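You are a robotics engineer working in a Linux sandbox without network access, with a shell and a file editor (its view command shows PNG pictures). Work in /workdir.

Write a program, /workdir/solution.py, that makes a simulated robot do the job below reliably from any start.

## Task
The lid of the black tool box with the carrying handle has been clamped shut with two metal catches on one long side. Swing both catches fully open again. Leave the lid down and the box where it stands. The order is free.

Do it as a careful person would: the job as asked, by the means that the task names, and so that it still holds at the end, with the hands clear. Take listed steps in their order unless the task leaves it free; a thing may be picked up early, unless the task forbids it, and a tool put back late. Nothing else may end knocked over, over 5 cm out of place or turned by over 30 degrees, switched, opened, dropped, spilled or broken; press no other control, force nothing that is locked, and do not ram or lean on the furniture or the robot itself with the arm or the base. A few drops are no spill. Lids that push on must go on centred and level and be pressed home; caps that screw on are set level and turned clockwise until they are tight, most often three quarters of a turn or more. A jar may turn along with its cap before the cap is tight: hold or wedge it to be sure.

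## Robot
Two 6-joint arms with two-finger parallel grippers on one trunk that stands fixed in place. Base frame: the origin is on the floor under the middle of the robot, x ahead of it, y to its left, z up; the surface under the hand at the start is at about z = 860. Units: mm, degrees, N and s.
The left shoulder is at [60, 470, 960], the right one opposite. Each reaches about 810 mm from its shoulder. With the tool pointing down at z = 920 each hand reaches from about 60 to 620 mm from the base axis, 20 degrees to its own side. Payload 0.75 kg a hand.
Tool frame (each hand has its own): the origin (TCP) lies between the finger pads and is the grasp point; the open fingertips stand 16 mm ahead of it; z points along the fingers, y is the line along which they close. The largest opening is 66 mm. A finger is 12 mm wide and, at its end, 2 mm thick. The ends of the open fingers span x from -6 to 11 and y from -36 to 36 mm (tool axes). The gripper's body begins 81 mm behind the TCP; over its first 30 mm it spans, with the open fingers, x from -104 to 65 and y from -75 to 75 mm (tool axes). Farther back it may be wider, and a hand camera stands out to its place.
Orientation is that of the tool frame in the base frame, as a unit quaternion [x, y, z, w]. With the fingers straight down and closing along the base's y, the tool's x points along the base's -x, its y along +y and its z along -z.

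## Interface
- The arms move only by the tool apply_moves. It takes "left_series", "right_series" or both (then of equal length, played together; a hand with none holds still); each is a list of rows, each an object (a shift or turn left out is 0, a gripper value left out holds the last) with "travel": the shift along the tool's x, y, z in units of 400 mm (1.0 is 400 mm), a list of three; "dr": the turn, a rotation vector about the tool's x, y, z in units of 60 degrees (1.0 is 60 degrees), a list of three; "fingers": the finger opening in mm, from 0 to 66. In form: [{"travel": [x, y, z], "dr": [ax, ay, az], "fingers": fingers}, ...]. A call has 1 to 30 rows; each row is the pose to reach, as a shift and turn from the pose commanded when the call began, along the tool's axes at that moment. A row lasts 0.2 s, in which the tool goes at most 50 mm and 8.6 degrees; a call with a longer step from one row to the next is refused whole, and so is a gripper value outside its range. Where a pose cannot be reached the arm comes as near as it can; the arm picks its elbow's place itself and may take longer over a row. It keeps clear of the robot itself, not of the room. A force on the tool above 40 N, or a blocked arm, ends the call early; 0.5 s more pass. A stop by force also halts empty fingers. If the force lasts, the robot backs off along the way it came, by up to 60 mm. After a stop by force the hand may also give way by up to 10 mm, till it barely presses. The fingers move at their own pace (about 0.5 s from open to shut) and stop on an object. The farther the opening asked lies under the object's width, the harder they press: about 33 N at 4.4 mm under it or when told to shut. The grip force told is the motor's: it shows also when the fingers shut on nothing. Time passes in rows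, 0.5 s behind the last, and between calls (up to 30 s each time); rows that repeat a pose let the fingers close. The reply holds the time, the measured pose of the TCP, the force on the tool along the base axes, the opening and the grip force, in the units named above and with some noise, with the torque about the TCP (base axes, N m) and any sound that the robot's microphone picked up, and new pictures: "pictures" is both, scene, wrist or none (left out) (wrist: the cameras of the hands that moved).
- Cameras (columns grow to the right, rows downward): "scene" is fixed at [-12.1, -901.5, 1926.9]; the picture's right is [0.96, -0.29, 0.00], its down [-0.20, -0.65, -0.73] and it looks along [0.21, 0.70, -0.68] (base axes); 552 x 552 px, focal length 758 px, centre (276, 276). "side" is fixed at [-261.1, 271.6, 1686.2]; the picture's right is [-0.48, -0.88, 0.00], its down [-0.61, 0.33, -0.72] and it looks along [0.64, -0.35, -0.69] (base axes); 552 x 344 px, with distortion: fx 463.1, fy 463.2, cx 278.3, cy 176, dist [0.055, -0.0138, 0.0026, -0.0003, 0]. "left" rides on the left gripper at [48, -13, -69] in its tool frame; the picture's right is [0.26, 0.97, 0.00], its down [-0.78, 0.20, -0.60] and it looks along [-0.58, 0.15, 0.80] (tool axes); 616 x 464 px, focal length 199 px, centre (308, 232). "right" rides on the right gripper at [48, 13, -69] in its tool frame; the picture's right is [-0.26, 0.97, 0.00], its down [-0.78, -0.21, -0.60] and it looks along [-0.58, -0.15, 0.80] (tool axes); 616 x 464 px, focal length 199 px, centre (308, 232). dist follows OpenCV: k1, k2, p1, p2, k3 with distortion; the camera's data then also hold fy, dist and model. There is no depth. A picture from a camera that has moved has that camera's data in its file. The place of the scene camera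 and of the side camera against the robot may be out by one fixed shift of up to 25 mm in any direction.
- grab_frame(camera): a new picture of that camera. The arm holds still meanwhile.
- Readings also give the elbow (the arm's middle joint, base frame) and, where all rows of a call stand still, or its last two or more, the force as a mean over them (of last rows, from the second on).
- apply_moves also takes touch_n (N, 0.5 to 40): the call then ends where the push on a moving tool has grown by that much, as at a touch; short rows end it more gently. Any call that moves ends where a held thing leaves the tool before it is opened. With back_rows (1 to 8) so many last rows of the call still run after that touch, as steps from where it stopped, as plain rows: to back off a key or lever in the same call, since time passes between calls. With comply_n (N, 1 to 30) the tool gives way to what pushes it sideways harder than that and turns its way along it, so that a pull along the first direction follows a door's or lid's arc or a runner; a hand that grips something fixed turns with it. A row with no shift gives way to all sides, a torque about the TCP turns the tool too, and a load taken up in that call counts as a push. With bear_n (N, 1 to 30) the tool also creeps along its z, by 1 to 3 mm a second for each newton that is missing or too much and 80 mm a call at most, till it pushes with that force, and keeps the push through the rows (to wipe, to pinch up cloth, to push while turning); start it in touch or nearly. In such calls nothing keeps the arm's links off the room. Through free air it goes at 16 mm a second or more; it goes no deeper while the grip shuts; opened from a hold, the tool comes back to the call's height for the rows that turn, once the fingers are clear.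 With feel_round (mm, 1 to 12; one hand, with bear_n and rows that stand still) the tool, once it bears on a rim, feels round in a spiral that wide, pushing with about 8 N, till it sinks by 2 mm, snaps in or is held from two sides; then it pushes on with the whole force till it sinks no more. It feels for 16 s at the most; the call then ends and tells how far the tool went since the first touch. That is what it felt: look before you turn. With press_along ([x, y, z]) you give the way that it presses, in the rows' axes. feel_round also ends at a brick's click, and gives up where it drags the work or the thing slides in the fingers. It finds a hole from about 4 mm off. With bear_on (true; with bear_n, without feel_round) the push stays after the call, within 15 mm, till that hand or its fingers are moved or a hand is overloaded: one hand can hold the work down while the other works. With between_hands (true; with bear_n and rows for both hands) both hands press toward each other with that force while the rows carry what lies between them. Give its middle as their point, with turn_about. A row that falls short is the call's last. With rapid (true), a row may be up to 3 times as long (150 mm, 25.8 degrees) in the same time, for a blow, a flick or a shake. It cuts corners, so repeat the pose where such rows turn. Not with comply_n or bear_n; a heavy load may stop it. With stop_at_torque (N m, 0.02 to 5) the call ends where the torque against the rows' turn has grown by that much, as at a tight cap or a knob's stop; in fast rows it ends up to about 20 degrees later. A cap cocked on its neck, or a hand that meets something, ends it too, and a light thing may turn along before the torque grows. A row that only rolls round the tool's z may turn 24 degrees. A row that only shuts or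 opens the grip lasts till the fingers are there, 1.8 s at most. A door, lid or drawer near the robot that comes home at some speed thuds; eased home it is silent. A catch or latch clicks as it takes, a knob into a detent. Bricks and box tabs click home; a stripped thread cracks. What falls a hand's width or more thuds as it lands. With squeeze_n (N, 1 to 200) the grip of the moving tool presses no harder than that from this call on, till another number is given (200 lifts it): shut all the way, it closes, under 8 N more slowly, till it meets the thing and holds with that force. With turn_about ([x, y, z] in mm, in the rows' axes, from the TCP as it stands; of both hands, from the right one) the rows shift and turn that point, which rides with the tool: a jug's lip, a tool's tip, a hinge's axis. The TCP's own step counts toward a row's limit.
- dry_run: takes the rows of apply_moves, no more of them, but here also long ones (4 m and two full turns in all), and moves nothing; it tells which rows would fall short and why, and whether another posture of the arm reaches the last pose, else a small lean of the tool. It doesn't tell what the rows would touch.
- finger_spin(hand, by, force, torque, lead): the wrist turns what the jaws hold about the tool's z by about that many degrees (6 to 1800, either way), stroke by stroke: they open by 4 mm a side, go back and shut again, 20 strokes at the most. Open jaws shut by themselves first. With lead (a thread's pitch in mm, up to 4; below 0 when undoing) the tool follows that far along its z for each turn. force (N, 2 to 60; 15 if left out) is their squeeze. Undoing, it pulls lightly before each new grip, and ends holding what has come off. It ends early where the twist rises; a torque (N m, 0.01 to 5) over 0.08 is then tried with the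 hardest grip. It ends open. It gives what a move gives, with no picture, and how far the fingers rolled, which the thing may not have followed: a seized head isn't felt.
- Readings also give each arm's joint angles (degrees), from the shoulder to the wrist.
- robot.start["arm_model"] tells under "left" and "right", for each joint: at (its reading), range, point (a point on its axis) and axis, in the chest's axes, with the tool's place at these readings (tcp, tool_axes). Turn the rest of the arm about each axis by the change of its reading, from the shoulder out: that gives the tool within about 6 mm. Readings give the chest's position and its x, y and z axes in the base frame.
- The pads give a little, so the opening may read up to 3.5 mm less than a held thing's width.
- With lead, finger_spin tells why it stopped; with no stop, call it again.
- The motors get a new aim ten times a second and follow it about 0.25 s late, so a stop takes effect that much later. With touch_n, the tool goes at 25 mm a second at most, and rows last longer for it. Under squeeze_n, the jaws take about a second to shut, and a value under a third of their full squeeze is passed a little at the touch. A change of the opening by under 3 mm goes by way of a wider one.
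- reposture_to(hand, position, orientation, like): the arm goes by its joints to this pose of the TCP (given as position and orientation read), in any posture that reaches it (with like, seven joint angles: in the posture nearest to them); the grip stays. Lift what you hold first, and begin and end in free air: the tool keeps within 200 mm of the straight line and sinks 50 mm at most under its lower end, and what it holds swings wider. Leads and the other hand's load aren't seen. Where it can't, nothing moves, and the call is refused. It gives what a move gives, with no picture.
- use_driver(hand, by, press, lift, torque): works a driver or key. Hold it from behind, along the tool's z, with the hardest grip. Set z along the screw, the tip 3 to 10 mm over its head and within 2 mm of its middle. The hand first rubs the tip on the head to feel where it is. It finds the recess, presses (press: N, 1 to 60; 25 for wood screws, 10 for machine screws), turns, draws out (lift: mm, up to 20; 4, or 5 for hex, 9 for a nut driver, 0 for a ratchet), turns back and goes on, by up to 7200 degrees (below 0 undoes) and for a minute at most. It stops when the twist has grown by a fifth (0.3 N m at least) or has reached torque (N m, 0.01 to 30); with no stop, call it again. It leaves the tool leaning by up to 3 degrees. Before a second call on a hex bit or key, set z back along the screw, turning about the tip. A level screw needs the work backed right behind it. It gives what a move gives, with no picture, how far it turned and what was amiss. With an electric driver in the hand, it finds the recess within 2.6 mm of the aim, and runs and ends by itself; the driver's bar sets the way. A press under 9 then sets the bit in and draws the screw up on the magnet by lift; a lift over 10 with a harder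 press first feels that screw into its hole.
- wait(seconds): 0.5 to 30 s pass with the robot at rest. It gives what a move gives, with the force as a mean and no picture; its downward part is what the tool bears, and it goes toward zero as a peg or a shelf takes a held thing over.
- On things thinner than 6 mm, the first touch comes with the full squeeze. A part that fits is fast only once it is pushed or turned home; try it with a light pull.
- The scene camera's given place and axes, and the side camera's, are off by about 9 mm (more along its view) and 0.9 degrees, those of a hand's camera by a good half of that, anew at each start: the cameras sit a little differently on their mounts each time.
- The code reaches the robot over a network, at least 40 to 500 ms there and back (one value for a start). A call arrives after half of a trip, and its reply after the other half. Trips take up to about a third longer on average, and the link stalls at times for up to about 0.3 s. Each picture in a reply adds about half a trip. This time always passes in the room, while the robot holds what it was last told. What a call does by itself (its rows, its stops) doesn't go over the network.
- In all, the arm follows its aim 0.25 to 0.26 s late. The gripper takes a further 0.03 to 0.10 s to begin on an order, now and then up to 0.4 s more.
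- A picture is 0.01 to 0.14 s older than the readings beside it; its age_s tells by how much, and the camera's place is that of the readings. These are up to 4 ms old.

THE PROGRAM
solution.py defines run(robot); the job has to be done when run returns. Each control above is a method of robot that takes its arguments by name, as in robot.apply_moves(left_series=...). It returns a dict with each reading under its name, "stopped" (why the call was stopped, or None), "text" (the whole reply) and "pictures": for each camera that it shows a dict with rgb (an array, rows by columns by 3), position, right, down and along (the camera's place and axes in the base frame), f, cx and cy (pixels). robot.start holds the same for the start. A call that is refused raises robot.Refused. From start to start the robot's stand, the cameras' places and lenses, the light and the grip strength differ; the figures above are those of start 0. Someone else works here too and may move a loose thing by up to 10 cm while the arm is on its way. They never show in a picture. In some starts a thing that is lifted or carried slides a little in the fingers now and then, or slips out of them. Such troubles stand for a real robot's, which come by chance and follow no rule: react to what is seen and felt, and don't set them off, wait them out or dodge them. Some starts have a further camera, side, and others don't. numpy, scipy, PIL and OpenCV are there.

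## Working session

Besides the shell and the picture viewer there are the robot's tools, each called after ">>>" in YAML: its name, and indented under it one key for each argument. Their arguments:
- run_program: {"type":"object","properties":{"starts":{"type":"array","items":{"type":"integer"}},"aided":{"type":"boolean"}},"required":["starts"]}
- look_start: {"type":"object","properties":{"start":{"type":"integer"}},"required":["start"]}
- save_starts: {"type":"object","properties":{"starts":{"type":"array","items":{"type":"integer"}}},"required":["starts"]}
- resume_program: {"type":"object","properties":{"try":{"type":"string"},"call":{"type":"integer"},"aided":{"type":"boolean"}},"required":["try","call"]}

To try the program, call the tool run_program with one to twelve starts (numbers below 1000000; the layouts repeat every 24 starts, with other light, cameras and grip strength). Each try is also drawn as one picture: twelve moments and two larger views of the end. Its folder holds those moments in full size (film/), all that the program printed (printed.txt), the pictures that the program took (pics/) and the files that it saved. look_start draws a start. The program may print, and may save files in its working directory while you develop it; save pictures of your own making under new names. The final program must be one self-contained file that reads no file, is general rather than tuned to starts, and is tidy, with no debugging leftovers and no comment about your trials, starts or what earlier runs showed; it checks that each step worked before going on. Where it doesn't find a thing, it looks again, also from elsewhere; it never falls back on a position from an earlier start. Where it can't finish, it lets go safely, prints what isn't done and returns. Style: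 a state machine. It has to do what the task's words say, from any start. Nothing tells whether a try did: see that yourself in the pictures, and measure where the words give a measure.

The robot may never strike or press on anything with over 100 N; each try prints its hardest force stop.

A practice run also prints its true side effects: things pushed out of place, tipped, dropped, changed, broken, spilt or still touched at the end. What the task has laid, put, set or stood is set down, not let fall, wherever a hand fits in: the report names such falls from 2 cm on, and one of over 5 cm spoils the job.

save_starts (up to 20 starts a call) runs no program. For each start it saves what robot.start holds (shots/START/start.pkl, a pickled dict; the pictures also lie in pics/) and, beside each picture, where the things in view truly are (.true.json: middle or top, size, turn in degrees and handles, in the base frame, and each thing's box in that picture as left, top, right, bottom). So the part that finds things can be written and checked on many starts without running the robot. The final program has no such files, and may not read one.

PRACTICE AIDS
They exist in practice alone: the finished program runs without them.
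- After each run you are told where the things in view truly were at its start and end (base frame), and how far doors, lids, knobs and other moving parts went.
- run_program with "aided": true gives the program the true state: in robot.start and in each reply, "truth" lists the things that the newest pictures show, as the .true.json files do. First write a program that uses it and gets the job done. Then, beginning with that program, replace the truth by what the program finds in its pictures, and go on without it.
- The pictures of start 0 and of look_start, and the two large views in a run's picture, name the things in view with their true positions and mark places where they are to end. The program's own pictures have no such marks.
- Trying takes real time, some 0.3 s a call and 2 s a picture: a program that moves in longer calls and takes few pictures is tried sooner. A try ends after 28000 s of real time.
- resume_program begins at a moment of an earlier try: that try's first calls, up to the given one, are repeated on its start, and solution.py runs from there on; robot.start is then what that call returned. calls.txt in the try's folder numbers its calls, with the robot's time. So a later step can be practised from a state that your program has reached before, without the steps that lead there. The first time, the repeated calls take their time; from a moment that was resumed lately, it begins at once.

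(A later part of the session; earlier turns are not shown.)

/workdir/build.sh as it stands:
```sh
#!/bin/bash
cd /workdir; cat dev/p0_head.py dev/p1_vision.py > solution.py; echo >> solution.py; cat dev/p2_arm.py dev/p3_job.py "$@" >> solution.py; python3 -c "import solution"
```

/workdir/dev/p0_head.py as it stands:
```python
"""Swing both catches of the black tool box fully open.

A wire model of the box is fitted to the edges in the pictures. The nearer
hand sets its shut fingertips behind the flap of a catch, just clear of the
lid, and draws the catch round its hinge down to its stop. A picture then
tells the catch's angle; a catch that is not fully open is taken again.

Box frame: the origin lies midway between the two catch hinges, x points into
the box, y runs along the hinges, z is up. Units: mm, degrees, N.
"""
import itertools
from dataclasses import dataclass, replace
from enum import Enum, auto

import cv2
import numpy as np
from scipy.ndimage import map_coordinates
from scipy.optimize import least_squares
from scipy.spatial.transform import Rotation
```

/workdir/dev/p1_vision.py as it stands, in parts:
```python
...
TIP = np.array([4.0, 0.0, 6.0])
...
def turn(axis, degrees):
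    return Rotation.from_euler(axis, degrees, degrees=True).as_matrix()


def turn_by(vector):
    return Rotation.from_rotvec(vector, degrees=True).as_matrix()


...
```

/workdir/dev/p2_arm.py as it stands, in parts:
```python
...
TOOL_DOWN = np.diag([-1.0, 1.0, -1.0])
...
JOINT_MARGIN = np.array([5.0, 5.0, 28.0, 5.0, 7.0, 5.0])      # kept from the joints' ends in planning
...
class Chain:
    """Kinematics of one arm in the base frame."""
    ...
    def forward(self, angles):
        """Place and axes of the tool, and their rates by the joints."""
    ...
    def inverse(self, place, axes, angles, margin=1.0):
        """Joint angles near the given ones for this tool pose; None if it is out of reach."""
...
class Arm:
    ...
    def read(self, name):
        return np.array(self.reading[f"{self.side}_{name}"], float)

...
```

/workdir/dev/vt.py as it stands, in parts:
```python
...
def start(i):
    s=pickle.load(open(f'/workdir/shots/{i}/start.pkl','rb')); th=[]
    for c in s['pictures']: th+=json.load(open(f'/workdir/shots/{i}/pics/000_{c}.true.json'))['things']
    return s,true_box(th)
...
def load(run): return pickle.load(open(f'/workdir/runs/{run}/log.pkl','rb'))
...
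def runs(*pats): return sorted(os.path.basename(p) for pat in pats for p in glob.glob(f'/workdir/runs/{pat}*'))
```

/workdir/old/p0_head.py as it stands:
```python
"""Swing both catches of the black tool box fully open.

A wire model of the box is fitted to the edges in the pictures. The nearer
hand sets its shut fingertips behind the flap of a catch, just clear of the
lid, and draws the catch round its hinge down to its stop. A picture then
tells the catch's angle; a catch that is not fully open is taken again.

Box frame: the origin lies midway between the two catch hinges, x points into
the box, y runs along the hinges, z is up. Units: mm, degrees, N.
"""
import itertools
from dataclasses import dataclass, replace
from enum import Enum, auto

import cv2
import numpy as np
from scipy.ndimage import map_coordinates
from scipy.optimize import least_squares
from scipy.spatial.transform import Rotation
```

```bash
cd /workdir/dev && cat > t_creep.py <<'E'
from vt import *
exec(open('/workdir/dev/p2_arm.py').read())
np.set_printoptions(precision=2)
for run in sys.argv[1:]:
    L=load(run); s=L[0]['r']; print(run)
    for h in ('left','right'):
        c=Chain(s,h); R=lambda r:Rotation.from_quat(r[h+'_orientation']).as_matrix()
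        cmd=np.array(s[h+'_position']),R(s); n=9; last=None
        for k,e in enumerate(L[1:],1):
            r=e['r']
            if h+'_position' not in r: continue
            mv=h+'_series' in e['kw']
            if mv:
                row=e['kw'][h+'_series'][-1]; still=np.linalg.norm(row['travel'])<1e-6
                cmd=cmd[0]+cmd[1]@np.array(row['travel'])*400,cmd[1]@turn_by(np.array(row['dr'])*60)
                if r['stopped']: cmd=np.array(r[h+'_position']),R(r)
                if not still: n=0;t0=r['t']
            a=np.array(r[h+'_joint angles'])[c.joints]
            q=c.inverse(np.array(r[h+'_position']),R(r),a,-5); qc=c.inverse(*cmd,a,-5)
            line=f"{h[0]} {k} {e['tag']} dt {r['t']-t0 if n<9 else 0:.1f} q-cmd {q-qc} F {r[h+'_ft_force']}"
            if n==1: print(last)
            if 0<n<5: print(line)
            last=line; n+=1
E
python3 t_creep.py 011_start8 009_start33
```

```text
011_start8
l 1 park dt 0.0 q-cmd [-0.09  1.12 -0.56  0.24 -0.22  0.08] F [12.1, -2.7, 8.8]
l 2 park dt 2.5 q-cmd [-0.21  1.08 -0.47  0.24 -0.16 -0.04] F [11.5, -1.3, 6.0]
l 8 align dt 0.0 q-cmd [ 0.08  0.25 -0.19 -0.21  0.18 -0.11] F [3.8, -6.3, 5.9]
l 9 grip dt 5.9 q-cmd [ 0.19  0.5  -0.86 -0.51  0.86 -0.07] F [-10.1, 17.9, -0.1]
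l 10 swing dt 0.0 q-cmd [-0.35  2.67 -1.24 -0.83  0.99 -0.4 ] F [16.1, -22.0, 4.8]
l 11 recover dt 2.9 q-cmd [ 0.04  2.46 -0.79 -0.45  0.54 -0.36] F [15.8, -26.3, 8.2]
l 18 align dt 0.0 q-cmd [ 0.21 -0.26 -0.58 -0.34  0.52 -0.27] F [1.6, -4.0, 8.0]
l 19 grip dt 5.3 q-cmd [ 0.3   0.19 -0.22 -0.51  0.21 -0.13] F [-5.9, 7.3, -0.5]
l 21 swing dt 0.0 q-cmd [0. 0. 0. 0. 0. 0.] F [-9.6, 18.7, -9.3]
l 22 finish dt 2.0 q-cmd [-0.05  0.07 -0.21  0.02  0.11 -0.09] F [-5.3, 9.2, -3.1]
r 2 park dt 0.0 q-cmd [-0.    0.78 -0.25 -0.15  0.13  0.02] F [10.9, -0.5, 11.7]
r 5 inspect dt 15.5 q-cmd [ 0.12  0.51  0.09 -0.15  0.06  0.03] F [6.1, 0.7, 2.8]
r 6 align dt 23.4 q-cmd [ 0.14  0.4   0.15 -0.15  0.    0.05] F [4.7, -0.2, 1.7]
r 7 align dt 27.8 q-cmd [ 0.15  0.3   0.19 -0.15 -0.05  0.05] F [2.8, 0.9, 1.0]
r 8 align dt 31.2 q-cmd [ 0.12  0.31  0.14 -0.15 -0.02  0.03] F [3.4, 0.2, 1.3]
009_start33
l 1 park dt 0.0 q-cmd [-1.06  0.04  0.82  0.58 -0.09 -0.62] F [-2.9, -2.2, -8.8]
l 2 park dt 7.6 q-cmd [-1.07 -0.03  0.58  0.58 -0.12 -0.51] F [-0.8, -1.0, -3.8]
l 13 choose dt 0.0 q-cmd [-0.63 -0.77  0.72  0.84 -0.63 -0.44] F [-3.2, -1.6, -4.5]
l 14 inspect dt 6.4 q-cmd [-0.72 -0.56  0.61  0.83 -0.4  -0.65] F [-4.9, -0.5, -4.7]
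l 15 align dt 14.6 q-cmd [-0.79 -0.44  0.5   0.83 -0.28 -0.6 ] F [-3.8, -0.9, -2.6]
l 16 align dt 18.4 q-cmd [-0.82 -0.44  0.5   0.83 -0.28 -0.63] F [-2.7, -0.4, -1.2]
l 17 hook dt 22.8 q-cmd [-0.84 -0.43  0.51  0.83 -0.3  -0.65] F [-1.7, -0.1, -2.1]
r 2 park dt 0.0 q-cmd [-1.67 -0.67  0.74  1.17 -0.25 -1.04] F [-6.0, 1.9, -6.9]
r 5 inspect dt 12.8 q-cmd [-1.85 -0.51  0.42  1.29 -0.09 -1.19] F [-3.2, 1.3, -1.0]
r 6 align dt 20.5 q-cmd [-1.88 -0.48  0.42  1.29 -0.12 -1.1 ] F [-3.0, 0.1, -1.8]
r 7 align dt 24.4 q-cmd [-1.87 -0.41  0.36  1.29 -0.01 -1.09] F [-2.9, 0.4, -1.2]
r 8 hook dt 28.9 q-cmd [-1.87 -0.39  0.37  1.29 -0.04 -1.09] F [-3.1, 0.5, -0.9]
```

```bash
cd /workdir && cat > dev/p6_tmp.py <<'E'
MOST_SETBACKS = 8
MOST_SWINGS = 1
E
./build.sh dev/p4_dev.py dev/p6_tmp.py
```

```text
(no output)
```

>>> run_program:
  starts: [8,9,6]
  aided: true

```text
start 8: the program ran to its end; ended at 109 s after 28 calls; force stops 0; side effects: none; picture: runs/012_start8/film.png
truly, at the start (base frame, mm): left catch middle [406.0, 184.0, 1012.0], turned to -0.0 degrees (shut 0.0, open 110.0); right catch middle [406.0, 16.0, 1012.0], turned to -0.0 degrees (shut 0.0, open 110.0); black spares box lid middle [499.0, 100.0, 1026.0], turned to -0.0 degrees (shut 0.0, open 105.0); black spares box middle [500.0, 100.0, 921.0], turned -90.0 degrees
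truly, at the end (base frame, mm): left catch middle [356.0, 184.0, 951.0], turned to 110.0 degrees (shut 0.0, open 110.0); right catch middle [402.0, 16.0, 1012.0], turned to -0.0 degrees (shut 0.0, open 110.0); black spares box lid middle [496.0, 99.0, 1026.0], turned to -0.0 degrees (shut 0.0, open 105.0)
truly, parts that move: left catch turns from 0 (shut) to 110 (open) degrees: -0 at the start, -0 to 110 on the way, 110 at the end; right catch turns from 0 (shut) to 110 (open) degrees: -0 at the start, -0 to -0 on the way, -0 at the end; black spares box lid turns from 0 (shut) to 105 (open) degrees: -0 at the start, -0 to -0 on the way, -0 at the end; upright clamp handle slides from 0 (shut) to -43 (open) mm: 0 at the start, 0 to 0 on the way, 0 at the end; upright clamp screw turns from 0 (shut) to 3700 (open) degrees: 7.3 at the start, 7.3 to 7.3 on the way, 7.3 at the end
SWING: the left hand stopped: stopped in row 6 (left hand): the held thing left the tool; the commanded pose is now the measured one
SWING: the left hand stopped: stopped in row 9 (left hand): the held thing left the tool; the commanded pose is now the measured one
NOT DONE: the left catch was not seen fully open.
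NOT DONE: the right catch was not seen fully open.

start 9: the program ran to its end; ended at 137 s after 37 calls; force stops 0; side effects: none; picture: runs/012_start9/film.png
truly, at the start (base frame, mm): left catch middle [406.0, 134.0, 1012.0], turned to -0.0 degrees (shut 0.0, open 110.0); right catch middle [406.0, -34.0, 1012.0], turned to -0.0 degrees (shut 0.0, open 110.0); black spares box lid middle [499.0, 50.0, 1026.0], turned to -0.0 degrees (shut 0.0, open 105.0); black spares box middle [500.0, 50.0, 921.0], turned -90.0 degrees
truly, at the end (base frame, mm): left catch middle [402.0, 132.0, 1012.0], turned to -0.0 degrees (shut 0.0, open 110.0); right catch middle [351.0, -36.0, 966.0], turned to 92.1 degrees (shut 0.0, open 110.0)
truly, parts that move: left catch turns from 0 (shut) to 110 (open) degrees: -0 at the start, -0 to 0.2 on the way, -0 at the end; right catch turns from 0 (shut) to 110 (open) degrees: -0 at the start, -0 to 92.1 on the way, 92.1 at the end; black spares box lid turns from 0 (shut) to 105 (open) degrees: -0 at the start, -0 to -0 on the way, -0 at the end; upright clamp handle slides from 0 (shut) to -43 (open) mm: 0 at the start, 0 to 0 on the way, 0 at the end; upright clamp screw turns from 0 (shut) to 3700 (open) degrees: 7.3 at the start, 7.3 to 7.3 on the way, 7.3 at the end
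ALIGN: the fingers do not settle at the catch
SWING: the right catch is not where it was expected
SWING: the left hand stopped: stopped in row 6 (left hand): the held thing left the tool; the commanded pose is now the measured one
NOT DONE: the left catch was not seen fully open.
NOT DONE: the right catch was not seen fully open.

start 6: the program ran to its end; ended at 95 s after 26 calls; force stops 0; side effects: none; picture: runs/012_start6/film.png
truly, at the start (base frame, mm): left catch middle [356.0, 184.0, 1012.0], turned to -0.0 degrees (shut 0.0, open 110.0); right catch middle [356.0, 16.0, 1012.0], turned to -0.0 degrees (shut 0.0, open 110.0); black spares box lid middle [449.0, 100.0, 1026.0], turned to -0.0 degrees (shut 0.0, open 105.0); black spares box middle [450.0, 100.0, 921.0], turned -90.0 degrees; belt speed switch middle [647.0, -451.0, 920.0], turned to -45.0 degrees (shut -45.0, open 45.0); lower belt switch middle [647.0, -390.0, 920.0], turned to 0.0 degrees (shut -50.0, open 50.0); upper belt switch middle [647.0, -329.0, 920.0], turned to 0.0 degrees (shut -50.0, open 50.0)
truly, at the end (base frame, mm): left catch middle [301.0, 197.0, 951.0], turned to 110.0 degrees (shut 0.0, open 110.0); right catch middle [329.0, 24.0, 1012.0], turned to -0.0 degrees (shut 0.0, open 110.0); black spares box lid middle [431.0, 97.0, 1026.0], turned to -0.0 degrees (shut 0.0, open 105.0); belt speed switch middle [647.0, -451.0, 920.0], turned to -45.0 degrees (shut -45.0, open 45.0); lower belt switch middle [647.0, -390.0, 920.0], turned to 0.0 degrees (shut -50.0, open 50.0); upper belt switch middle [647.0, -329.0, 920.0], turned to 0.0 degrees (shut -50.0, open 50.0)
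truly, parts that move: left catch turns from 0 (shut) to 110 (open) degrees: -0 at the start, -0 to 110 on the way, 110 at the end; right catch turns from 0 (shut) to 110 (open) degrees: -0 at the start, -0 to 0.9 on the way, -0 at the end; black spares box lid turns from 0 (shut) to 105 (open) degrees: -0 at the start, -0 to -0 on the way, -0 at the end; belt speed switch turns from -45 (shut) to 45 (open) degrees: -45 at the start, -45 to -45 on the way, -45 at the end; lower belt switch turns from -50 (shut) to 50 (open) degrees: 0 at the start, 0 to 0 on the way, 0 at the end; upper belt switch turns from -50 (shut) to 50 (open) degrees: 0 at the start, 0 to 0 on the way, 0 at the end; upright clamp handle slides from 0 (shut) to -43 (open) mm: 0 at the start, 0 to 0 on the way, 0 at the end; upright clamp screw turns from 0 (shut) to 3700 (open) degrees: 7.3 at the start, 7.3 to 7.3 on the way, 7.3 at the end
SWING: the left hand stopped: stopped in row 9 (left hand): the held thing left the tool; the commanded pose is now the measured one
NOT DONE: the right catch was not seen fully open.
```

```bash
cd /workdir && for s in 8 9 6; do echo == $s; grep -B1 -A9 " grip     " runs/012_start$s/out.txt | sed -E 's/ rot \([^)]*\)//; s/ F \([^)]*\)//'; done
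```

```text
== 8
      tip (-2.7 -0.9 71.9) jump (-0.2 -0.0 -0.1) yaw 1.1 ang (0.0 0.4) ev 479 m 0.62 0.81
 9 grip     l fingers (27.9 5.7) true (403.5 99.0 0.3 -0.0 0.0)
   ! stopped in row 6 (left hand): the held thing left the tool; the commanded pose is now the measured one
10 swing    l err (0.7 2.2 -2.1) grip (22.0 4.2) true (400.0 100.0 -0.7 -0.0 -0.0)
SWING: the left hand stopped: stopped in row 6 (left hand): the held thing left the tool; the commanded pose is now the measured one
11 recover  l fingers (65.7 0.1) true (400.0 100.0 -0.7 -0.0 -0.0)
12 recover  l err (-0.3 0.7 5.8) grip (65.7 0.0) true (400.0 100.0 -0.7 -0.0 -0.0)
13 recover  l err (-3.7 3.2 12.0) grip (65.7 0.1) true (400.0 100.0 -0.7 -0.0 -0.0)
16 inspect  l err (0.1 1.0 0.9) grip (65.7 0.0) true (400.0 100.0 -0.7 -0.0 -0.0)
      tip (-85.2 37.6 192.3) jump (4.6 -13.4 1.4) yaw -0.6 ang (0.0 0.4) ev 454 m 0.73 0.74
17 align    l err (-1.6 -0.5 -2.9) grip (65.7 0.2) true (400.0 100.0 -0.7 -0.0 -0.0)
--
      tip (-2.2 -0.2 73.7) jump (-0.2 -0.4 -0.3) yaw 0.4 ang (0.0 0.0) ev 365 m 0.61 0.77
19 grip     l fingers (28.1 6.2) true (400.0 101.0 -0.7 0.1 -0.0)
20 swing    l err (1.1 0.7 0.2) grip (28.1 6.4) true (400.0 101.0 -0.7 10.6 -0.0)
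      tip (-16.1 -0.6 70.2) jump (-0.3 -1.2 0.1) yaw 0.6 ang (11.3 40.5) ev 309 m 0.66 0.74
21 swing    l err (0.6 2.1 0.4) grip (28.1 5.2) true (400.5 100.0 -0.3 88.2 -0.0)
      tip (-70.8 0.1 0.4) jump (0.5 -1.5 1.9) yaw 0.8 ang (88.5 40.5) ev 219 m 0.74 0.74
   ! stopped in row 9 (left hand): the held thing left the tool; the commanded pose is now the measured one
22 swing    l err (0.5 -0.3 -0.2) grip (25.7 3.9) true (400.5 100.0 -0.3 110.0 -0.0)
SWING: the left hand stopped: stopped in row 9 (left hand): the held thing left the tool; the commanded pose is now the measured one
23 recover  l fingers (65.7 0.1) true (400.5 100.0 -0.3 110.0 -0.0)
24 recover  l err (-0.2 -0.6 -1.5) grip (65.7 0.0) true (400.5 100.0 -0.3 110.0 -0.0)
== 9
      tip (-2.0 -1.1 76.4) jump (0.1 0.3 -0.4) yaw 0.1 ang (0.0 0.0) ev 357 m 0.63 0.80
18 grip     r fingers (27.8 6.4) true (403.5 50.0 0.3 -0.0 0.1)
19 swing    r err (4.5 -2.2 1.8) grip (27.8 6.5) true (399.5 48.0 -0.3 -0.0 5.3)
      tip (-10.7 0.3 77.5) jump (4.5 2.5 0.1) yaw 0.1 ang (0.0 6.0) ev 309 m 0.73 0.73
20 swing    r err (-1.6 0.1 4.1) grip (28.1 4.6) true (399.5 48.0 -0.3 -0.0 91.5)
      tip (-71.7 3.8 -2.3) jump (8.1 3.4 -3.9) yaw -0.2 ang (0.0 91.9) ev 152 m 0.68 0.46
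SWING: the right catch is not where it was expected
21 recover  r fingers (66.0 0.0) true (399.5 48.0 -0.3 -0.0 91.9)
22 recover  r err (0.3 1.0 8.0) grip (66.0 0.1) true (399.5 48.0 -0.3 -0.0 91.9)
23 recover  r err (1.5 0.2 -2.0) grip (66.0 0.0) true (399.5 48.0 -0.3 -0.0 91.9)
26 choose   r err (-2.0 -3.9 0.5) grip (66.0 0.1) true None
--
      tip (-1.3 -0.2 75.3) jump (1.1 0.3 0.1) yaw -0.2 ang (0.3 17.9) ev 313 m 0.51 0.82
30 grip     l fingers (28.0 5.8) true (399.5 48.0 -0.3 0.2 91.9)
   ! stopped in row 6 (left hand): the held thing left the tool; the commanded pose is now the measured one
31 swing    l err (-0.3 -0.1 -0.3) grip (21.8 6.0) true (398.5 48.0 -0.3 0.1 92.1)
SWING: the left hand stopped: stopped in row 6 (left hand): the held thing left the tool; the commanded pose is now the measured one
32 recover  l fingers (65.6 0.0) true (398.5 48.0 -0.3 -0.0 92.1)
33 recover  l err (0.3 -0.9 3.9) grip (65.6 0.0) true (398.5 48.0 -0.3 -0.0 92.1)
34 recover  l err (-0.5 -0.5 -0.1) grip (65.6 0.0) true (398.5 48.0 -0.3 -0.0 92.1)
37 finish   l err (1.4 0.2 -1.9) grip (65.6 0.0) true None
NOT DONE: the left catch was not seen fully open.
NOT DONE: the right catch was not seen fully open.
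== 6
      tip (-2.3 -0.5 73.0) jump (0.1 0.6 0.3) yaw 0.7 ang (0.3 0.6) ev 549 m 0.60 0.82
 8 grip     l fingers (27.7 5.9) true (353.5 100.0 -0.3 -0.0 -0.0)
 9 swing    l err (4.7 2.6 2.4) grip (27.7 5.0) true (349.0 103.0 -1.4 -0.0 0.9)
      tip (-4.7 -0.7 71.0) jump (7.0 -3.0 0.0) yaw 0.6 ang (0.5 1.6) ev 498 m 0.60 0.74
   ! stopped in row 9 (left hand): the held thing left the tool; the commanded pose is now the measured one
10 swing    l err (31.9 1.5 66.6) grip (17.4 0.8) true (336.5 106.5 -6.5 -0.0 0.0)
SWING: the left hand stopped: stopped in row 9 (left hand): the held thing left the tool; the commanded pose is now the measured one
11 recover  l fingers (65.5 0.1) true (337.0 107.0 -6.9 -0.0 -0.0)
12 recover  l err (1.4 1.7 9.4) grip (65.5 0.1) true (337.0 107.0 -6.9 -0.0 -0.0)
13 recover  l err (-1.2 -0.2 0.8) grip (65.5 0.1) true (337.0 107.0 -6.9 -0.0 -0.0)
16 inspect  l err (-0.3 1.6 -1.1) grip (65.5 0.0) true (337.0 107.0 -6.9 -0.0 -0.0)
--
      tip (-4.4 0.3 70.9) jump (0.4 0.1 0.6) yaw -7.3 ang (1.0 0.0) ev 383 m 0.64 0.79
19 grip     l fingers (27.5 6.4) true (337.0 107.5 -6.8 -0.0 -0.0)
20 swing    l err (3.9 -0.1 1.6) grip (27.5 6.6) true (334.5 108.5 -6.5 4.4 -0.0)
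      tip (-9.0 -0.3 67.5) jump (3.5 -1.0 0.3) yaw -7.3 ang (4.9 0.0) ev 306 m 0.71 0.73
21 swing    l err (-0.0 -1.3 1.3) grip (27.7 6.5) true (334.5 109.5 -6.5 89.9 -0.0)
      tip (-67.5 -2.6 1.4) jump (0.4 -1.0 3.3) yaw -7.2 ang (89.6 0.0) ev 184 m 0.68 0.55
22 swing    l err (1.6 -0.9 3.5) grip (27.7 6.4) true (336.0 108.5 -6.8 110.0 -0.0)
      tip (-54.5 0.9 -20.7) jump (5.9 4.1 2.4) yaw -8.0 ang (105.3 0.0) ev 165 m 0.69 0.67
23 release  l fingers (65.7 0.0) true (336.0 108.5 -6.8 110.0 -0.0)
24 release  l err (2.3 -1.4 1.5) grip (65.7 0.0) true (336.0 108.5 -6.8 110.0 -0.0)
      tip (-78.4 1.4 14.3) jump (-5.6 -0.7 -4.0) yaw -7.5 ang (109.8 0.0) ev 350 m 0.64 0.86
```

```bash
cd /workdir/dev && cat > t_stiff.py <<'E'
from vt import *
exec(open('/workdir/dev/p2_arm.py').read())
np.set_printoptions(precision=2)
import matplotlib; matplotlib.use('Agg'); import matplotlib.pyplot as P
D=[]
for run in runs('008','009','012'):
    L=load(run); s=L[0]['r']
    for h in ('left','right'):
        c=Chain(s,h); R=lambda r:Rotation.from_quat(r[h+'_orientation']).as_matrix()
        cmd=np.array(s[h+'_position']),R(s); A=[]
        for k,e in enumerate(L[1:],1):
            r=e['r']
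            if h+'_series' not in e['kw']: continue
            row=e['kw'][h+'_series'][-1]
            cmd=cmd[0]+cmd[1]@np.array(row['travel'])*400,cmd[1]@turn_by(np.array(row['dr'])*60)
            if r['stopped']: break
            a=np.array(r[h+'_joint angles'])[c.joints]
            q=c.inverse(np.array(r[h+'_position']),R(r),a,-5); qc=c.inverse(*cmd,a,-5)
            if q is None or qc is None: continue
            J=c.forward(q)[2]; tau=J.T@np.r_[np.array(r[h+'_ft_force'])/1000,r[h+'_moment']]
            if e['tag'] not in('park','finish','choose'): A.append(np.r_[q-qc,tau])
        if len(A)>3: D+=list(np.diff(A,axis=0))
D=np.array(D); f,ax=P.subplots(2,3,figsize=(13,7))
for j in range(6):
    ax.flat[j].plot(D[:,j],D[:,6+j],'.'); print(j,'Nm/deg',D[:,j]@D[:,6+j]/(D[:,j]@D[:,j]),np.corrcoef(D[:,j],D[:,6+j])[0,1])
P.tight_layout(); P.savefig('/workdir/v/z.png',dpi=70)
E
python3 t_stiff.py
```

```text
Traceback (most recent call last):
  File "/workdir/dev/t_stiff.py", line 4, in <module>
    import matplotlib; matplotlib.use('Agg'); import matplotlib.pyplot as P
    ^^^^^^^^^^^^^^^^^
ModuleNotFoundError: No module named 'matplotlib'
```

```bash
cd /workdir/dev && sed -i "/matplotlib/d; /P.tight/d; s/; f,ax=P.subplots(2,3,figsize=(13,7))//; s/ax.flat\[j\].plot(D\[:,j\],D\[:,6+j\],'.'); //" t_stiff.py && python3 t_stiff.py; cat > t_reach3.py <<'E'
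from vt import *
exec(open('/workdir/dev/p2_arm.py').read())
s,_=start(8)
c=Chain(s,'left'); a0=np.array(s['left_joint angles'])[c.joints]
for x in (353,403,470):
  for y in (34,-16,-50,-100):
    for tag,d in [('look',(-105,0,165)),('pinch',(-3,0,90)),('hold',(48,0,110))]:
        out=[]
        for roll in ((0,10,20) if tag!='hold' else (20,30,40,50)):
            ok=[lean for lean in range(10,71,2) if c.inverse(np.array([x,y,965.])+d-(A:=turn('x',-roll)@turn('y',-lean)@TOOL_DOWN)@TIP,A,a0,JOINT_MARGIN) is not None]
            out.append(f'r{roll}:{ok[0]}' if ok else f'r{roll}:--')
        print(x,y,tag,*out,end=' | ')
    print()
E
python3 t_reach3.py
```

```text
0 Nm/deg 2.8251359793199944 0.46969828922942725
1 Nm/deg -0.2681424224887575 -0.10549718938513009
2 Nm/deg 5.7255550919421845 0.6268468022171855
3 Nm/deg -0.09177565242644295 -0.07738551684745616
4 Nm/deg -3.374788898562629 -0.3409551277337288
5 Nm/deg 0.020027441238338876 0.17599094629398157
353 34 look r0:10 r10:10 r20:10 | 353 34 pinch r0:10 r10:10 r20:10 | 353 34 hold r20:10 r30:10 r40:10 r50:10 | 
353 -16 look r0:36 r10:16 r20:10 | 353 -16 pinch r0:26 r10:10 r20:10 | 353 -16 hold r20:14 r30:10 r40:10 r50:10 | 
353 -50 look r0:56 r10:38 r20:12 | 353 -50 pinch r0:44 r10:26 r20:10 | 353 -50 hold r20:28 r30:10 r40:10 r50:10 | 
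353 -100 look r0:-- r10:-- r20:62 | 353 -100 pinch r0:-- r10:62 r20:36 | 353 -100 hold r20:62 r30:34 r40:14 r50:10 | 
403 34 look r0:18 r10:10 r20:10 | 403 34 pinch r0:18 r10:10 r20:10 | 403 34 hold r20:10 r30:10 r40:10 r50:10 | 
403 -16 look r0:42 r10:26 r20:10 | 403 -16 pinch r0:36 r10:22 r20:10 | 403 -16 hold r20:26 r30:12 r40:10 r50:10 | 
403 -50 look r0:58 r10:44 r20:22 | 403 -50 pinch r0:52 r10:38 r20:22 | 403 -50 hold r20:40 r30:24 r40:10 r50:10 | 
403 -100 look r0:-- r10:-- r20:68 | 403 -100 pinch r0:-- r10:-- r20:52 | 403 -100 hold r20:-- r30:58 r40:30 r50:12 | 
470 34 look r0:30 r10:18 r20:10 | 470 34 pinch r0:32 r10:22 r20:10 | 470 34 hold r20:28 r30:18 r40:10 r50:10 | 
470 -16 look r0:48 r10:36 r20:22 | 470 -16 pinch r0:50 r10:38 r20:26 | 470 -16 hold r20:44 r30:32 r40:20 r50:10 | 
470 -50 look r0:64 r10:54 r20:36 | 470 -50 pinch r0:64 r10:54 r20:40 | 470 -50 hold r20:62 r30:46 r40:30 r50:18 | 
470 -100 look r0:-- r10:-- r20:-- | 470 -100 pinch r0:-- r10:-- r20:-- | 470 -100 hold r20:-- r30:-- r40:-- r50:40 | 
```

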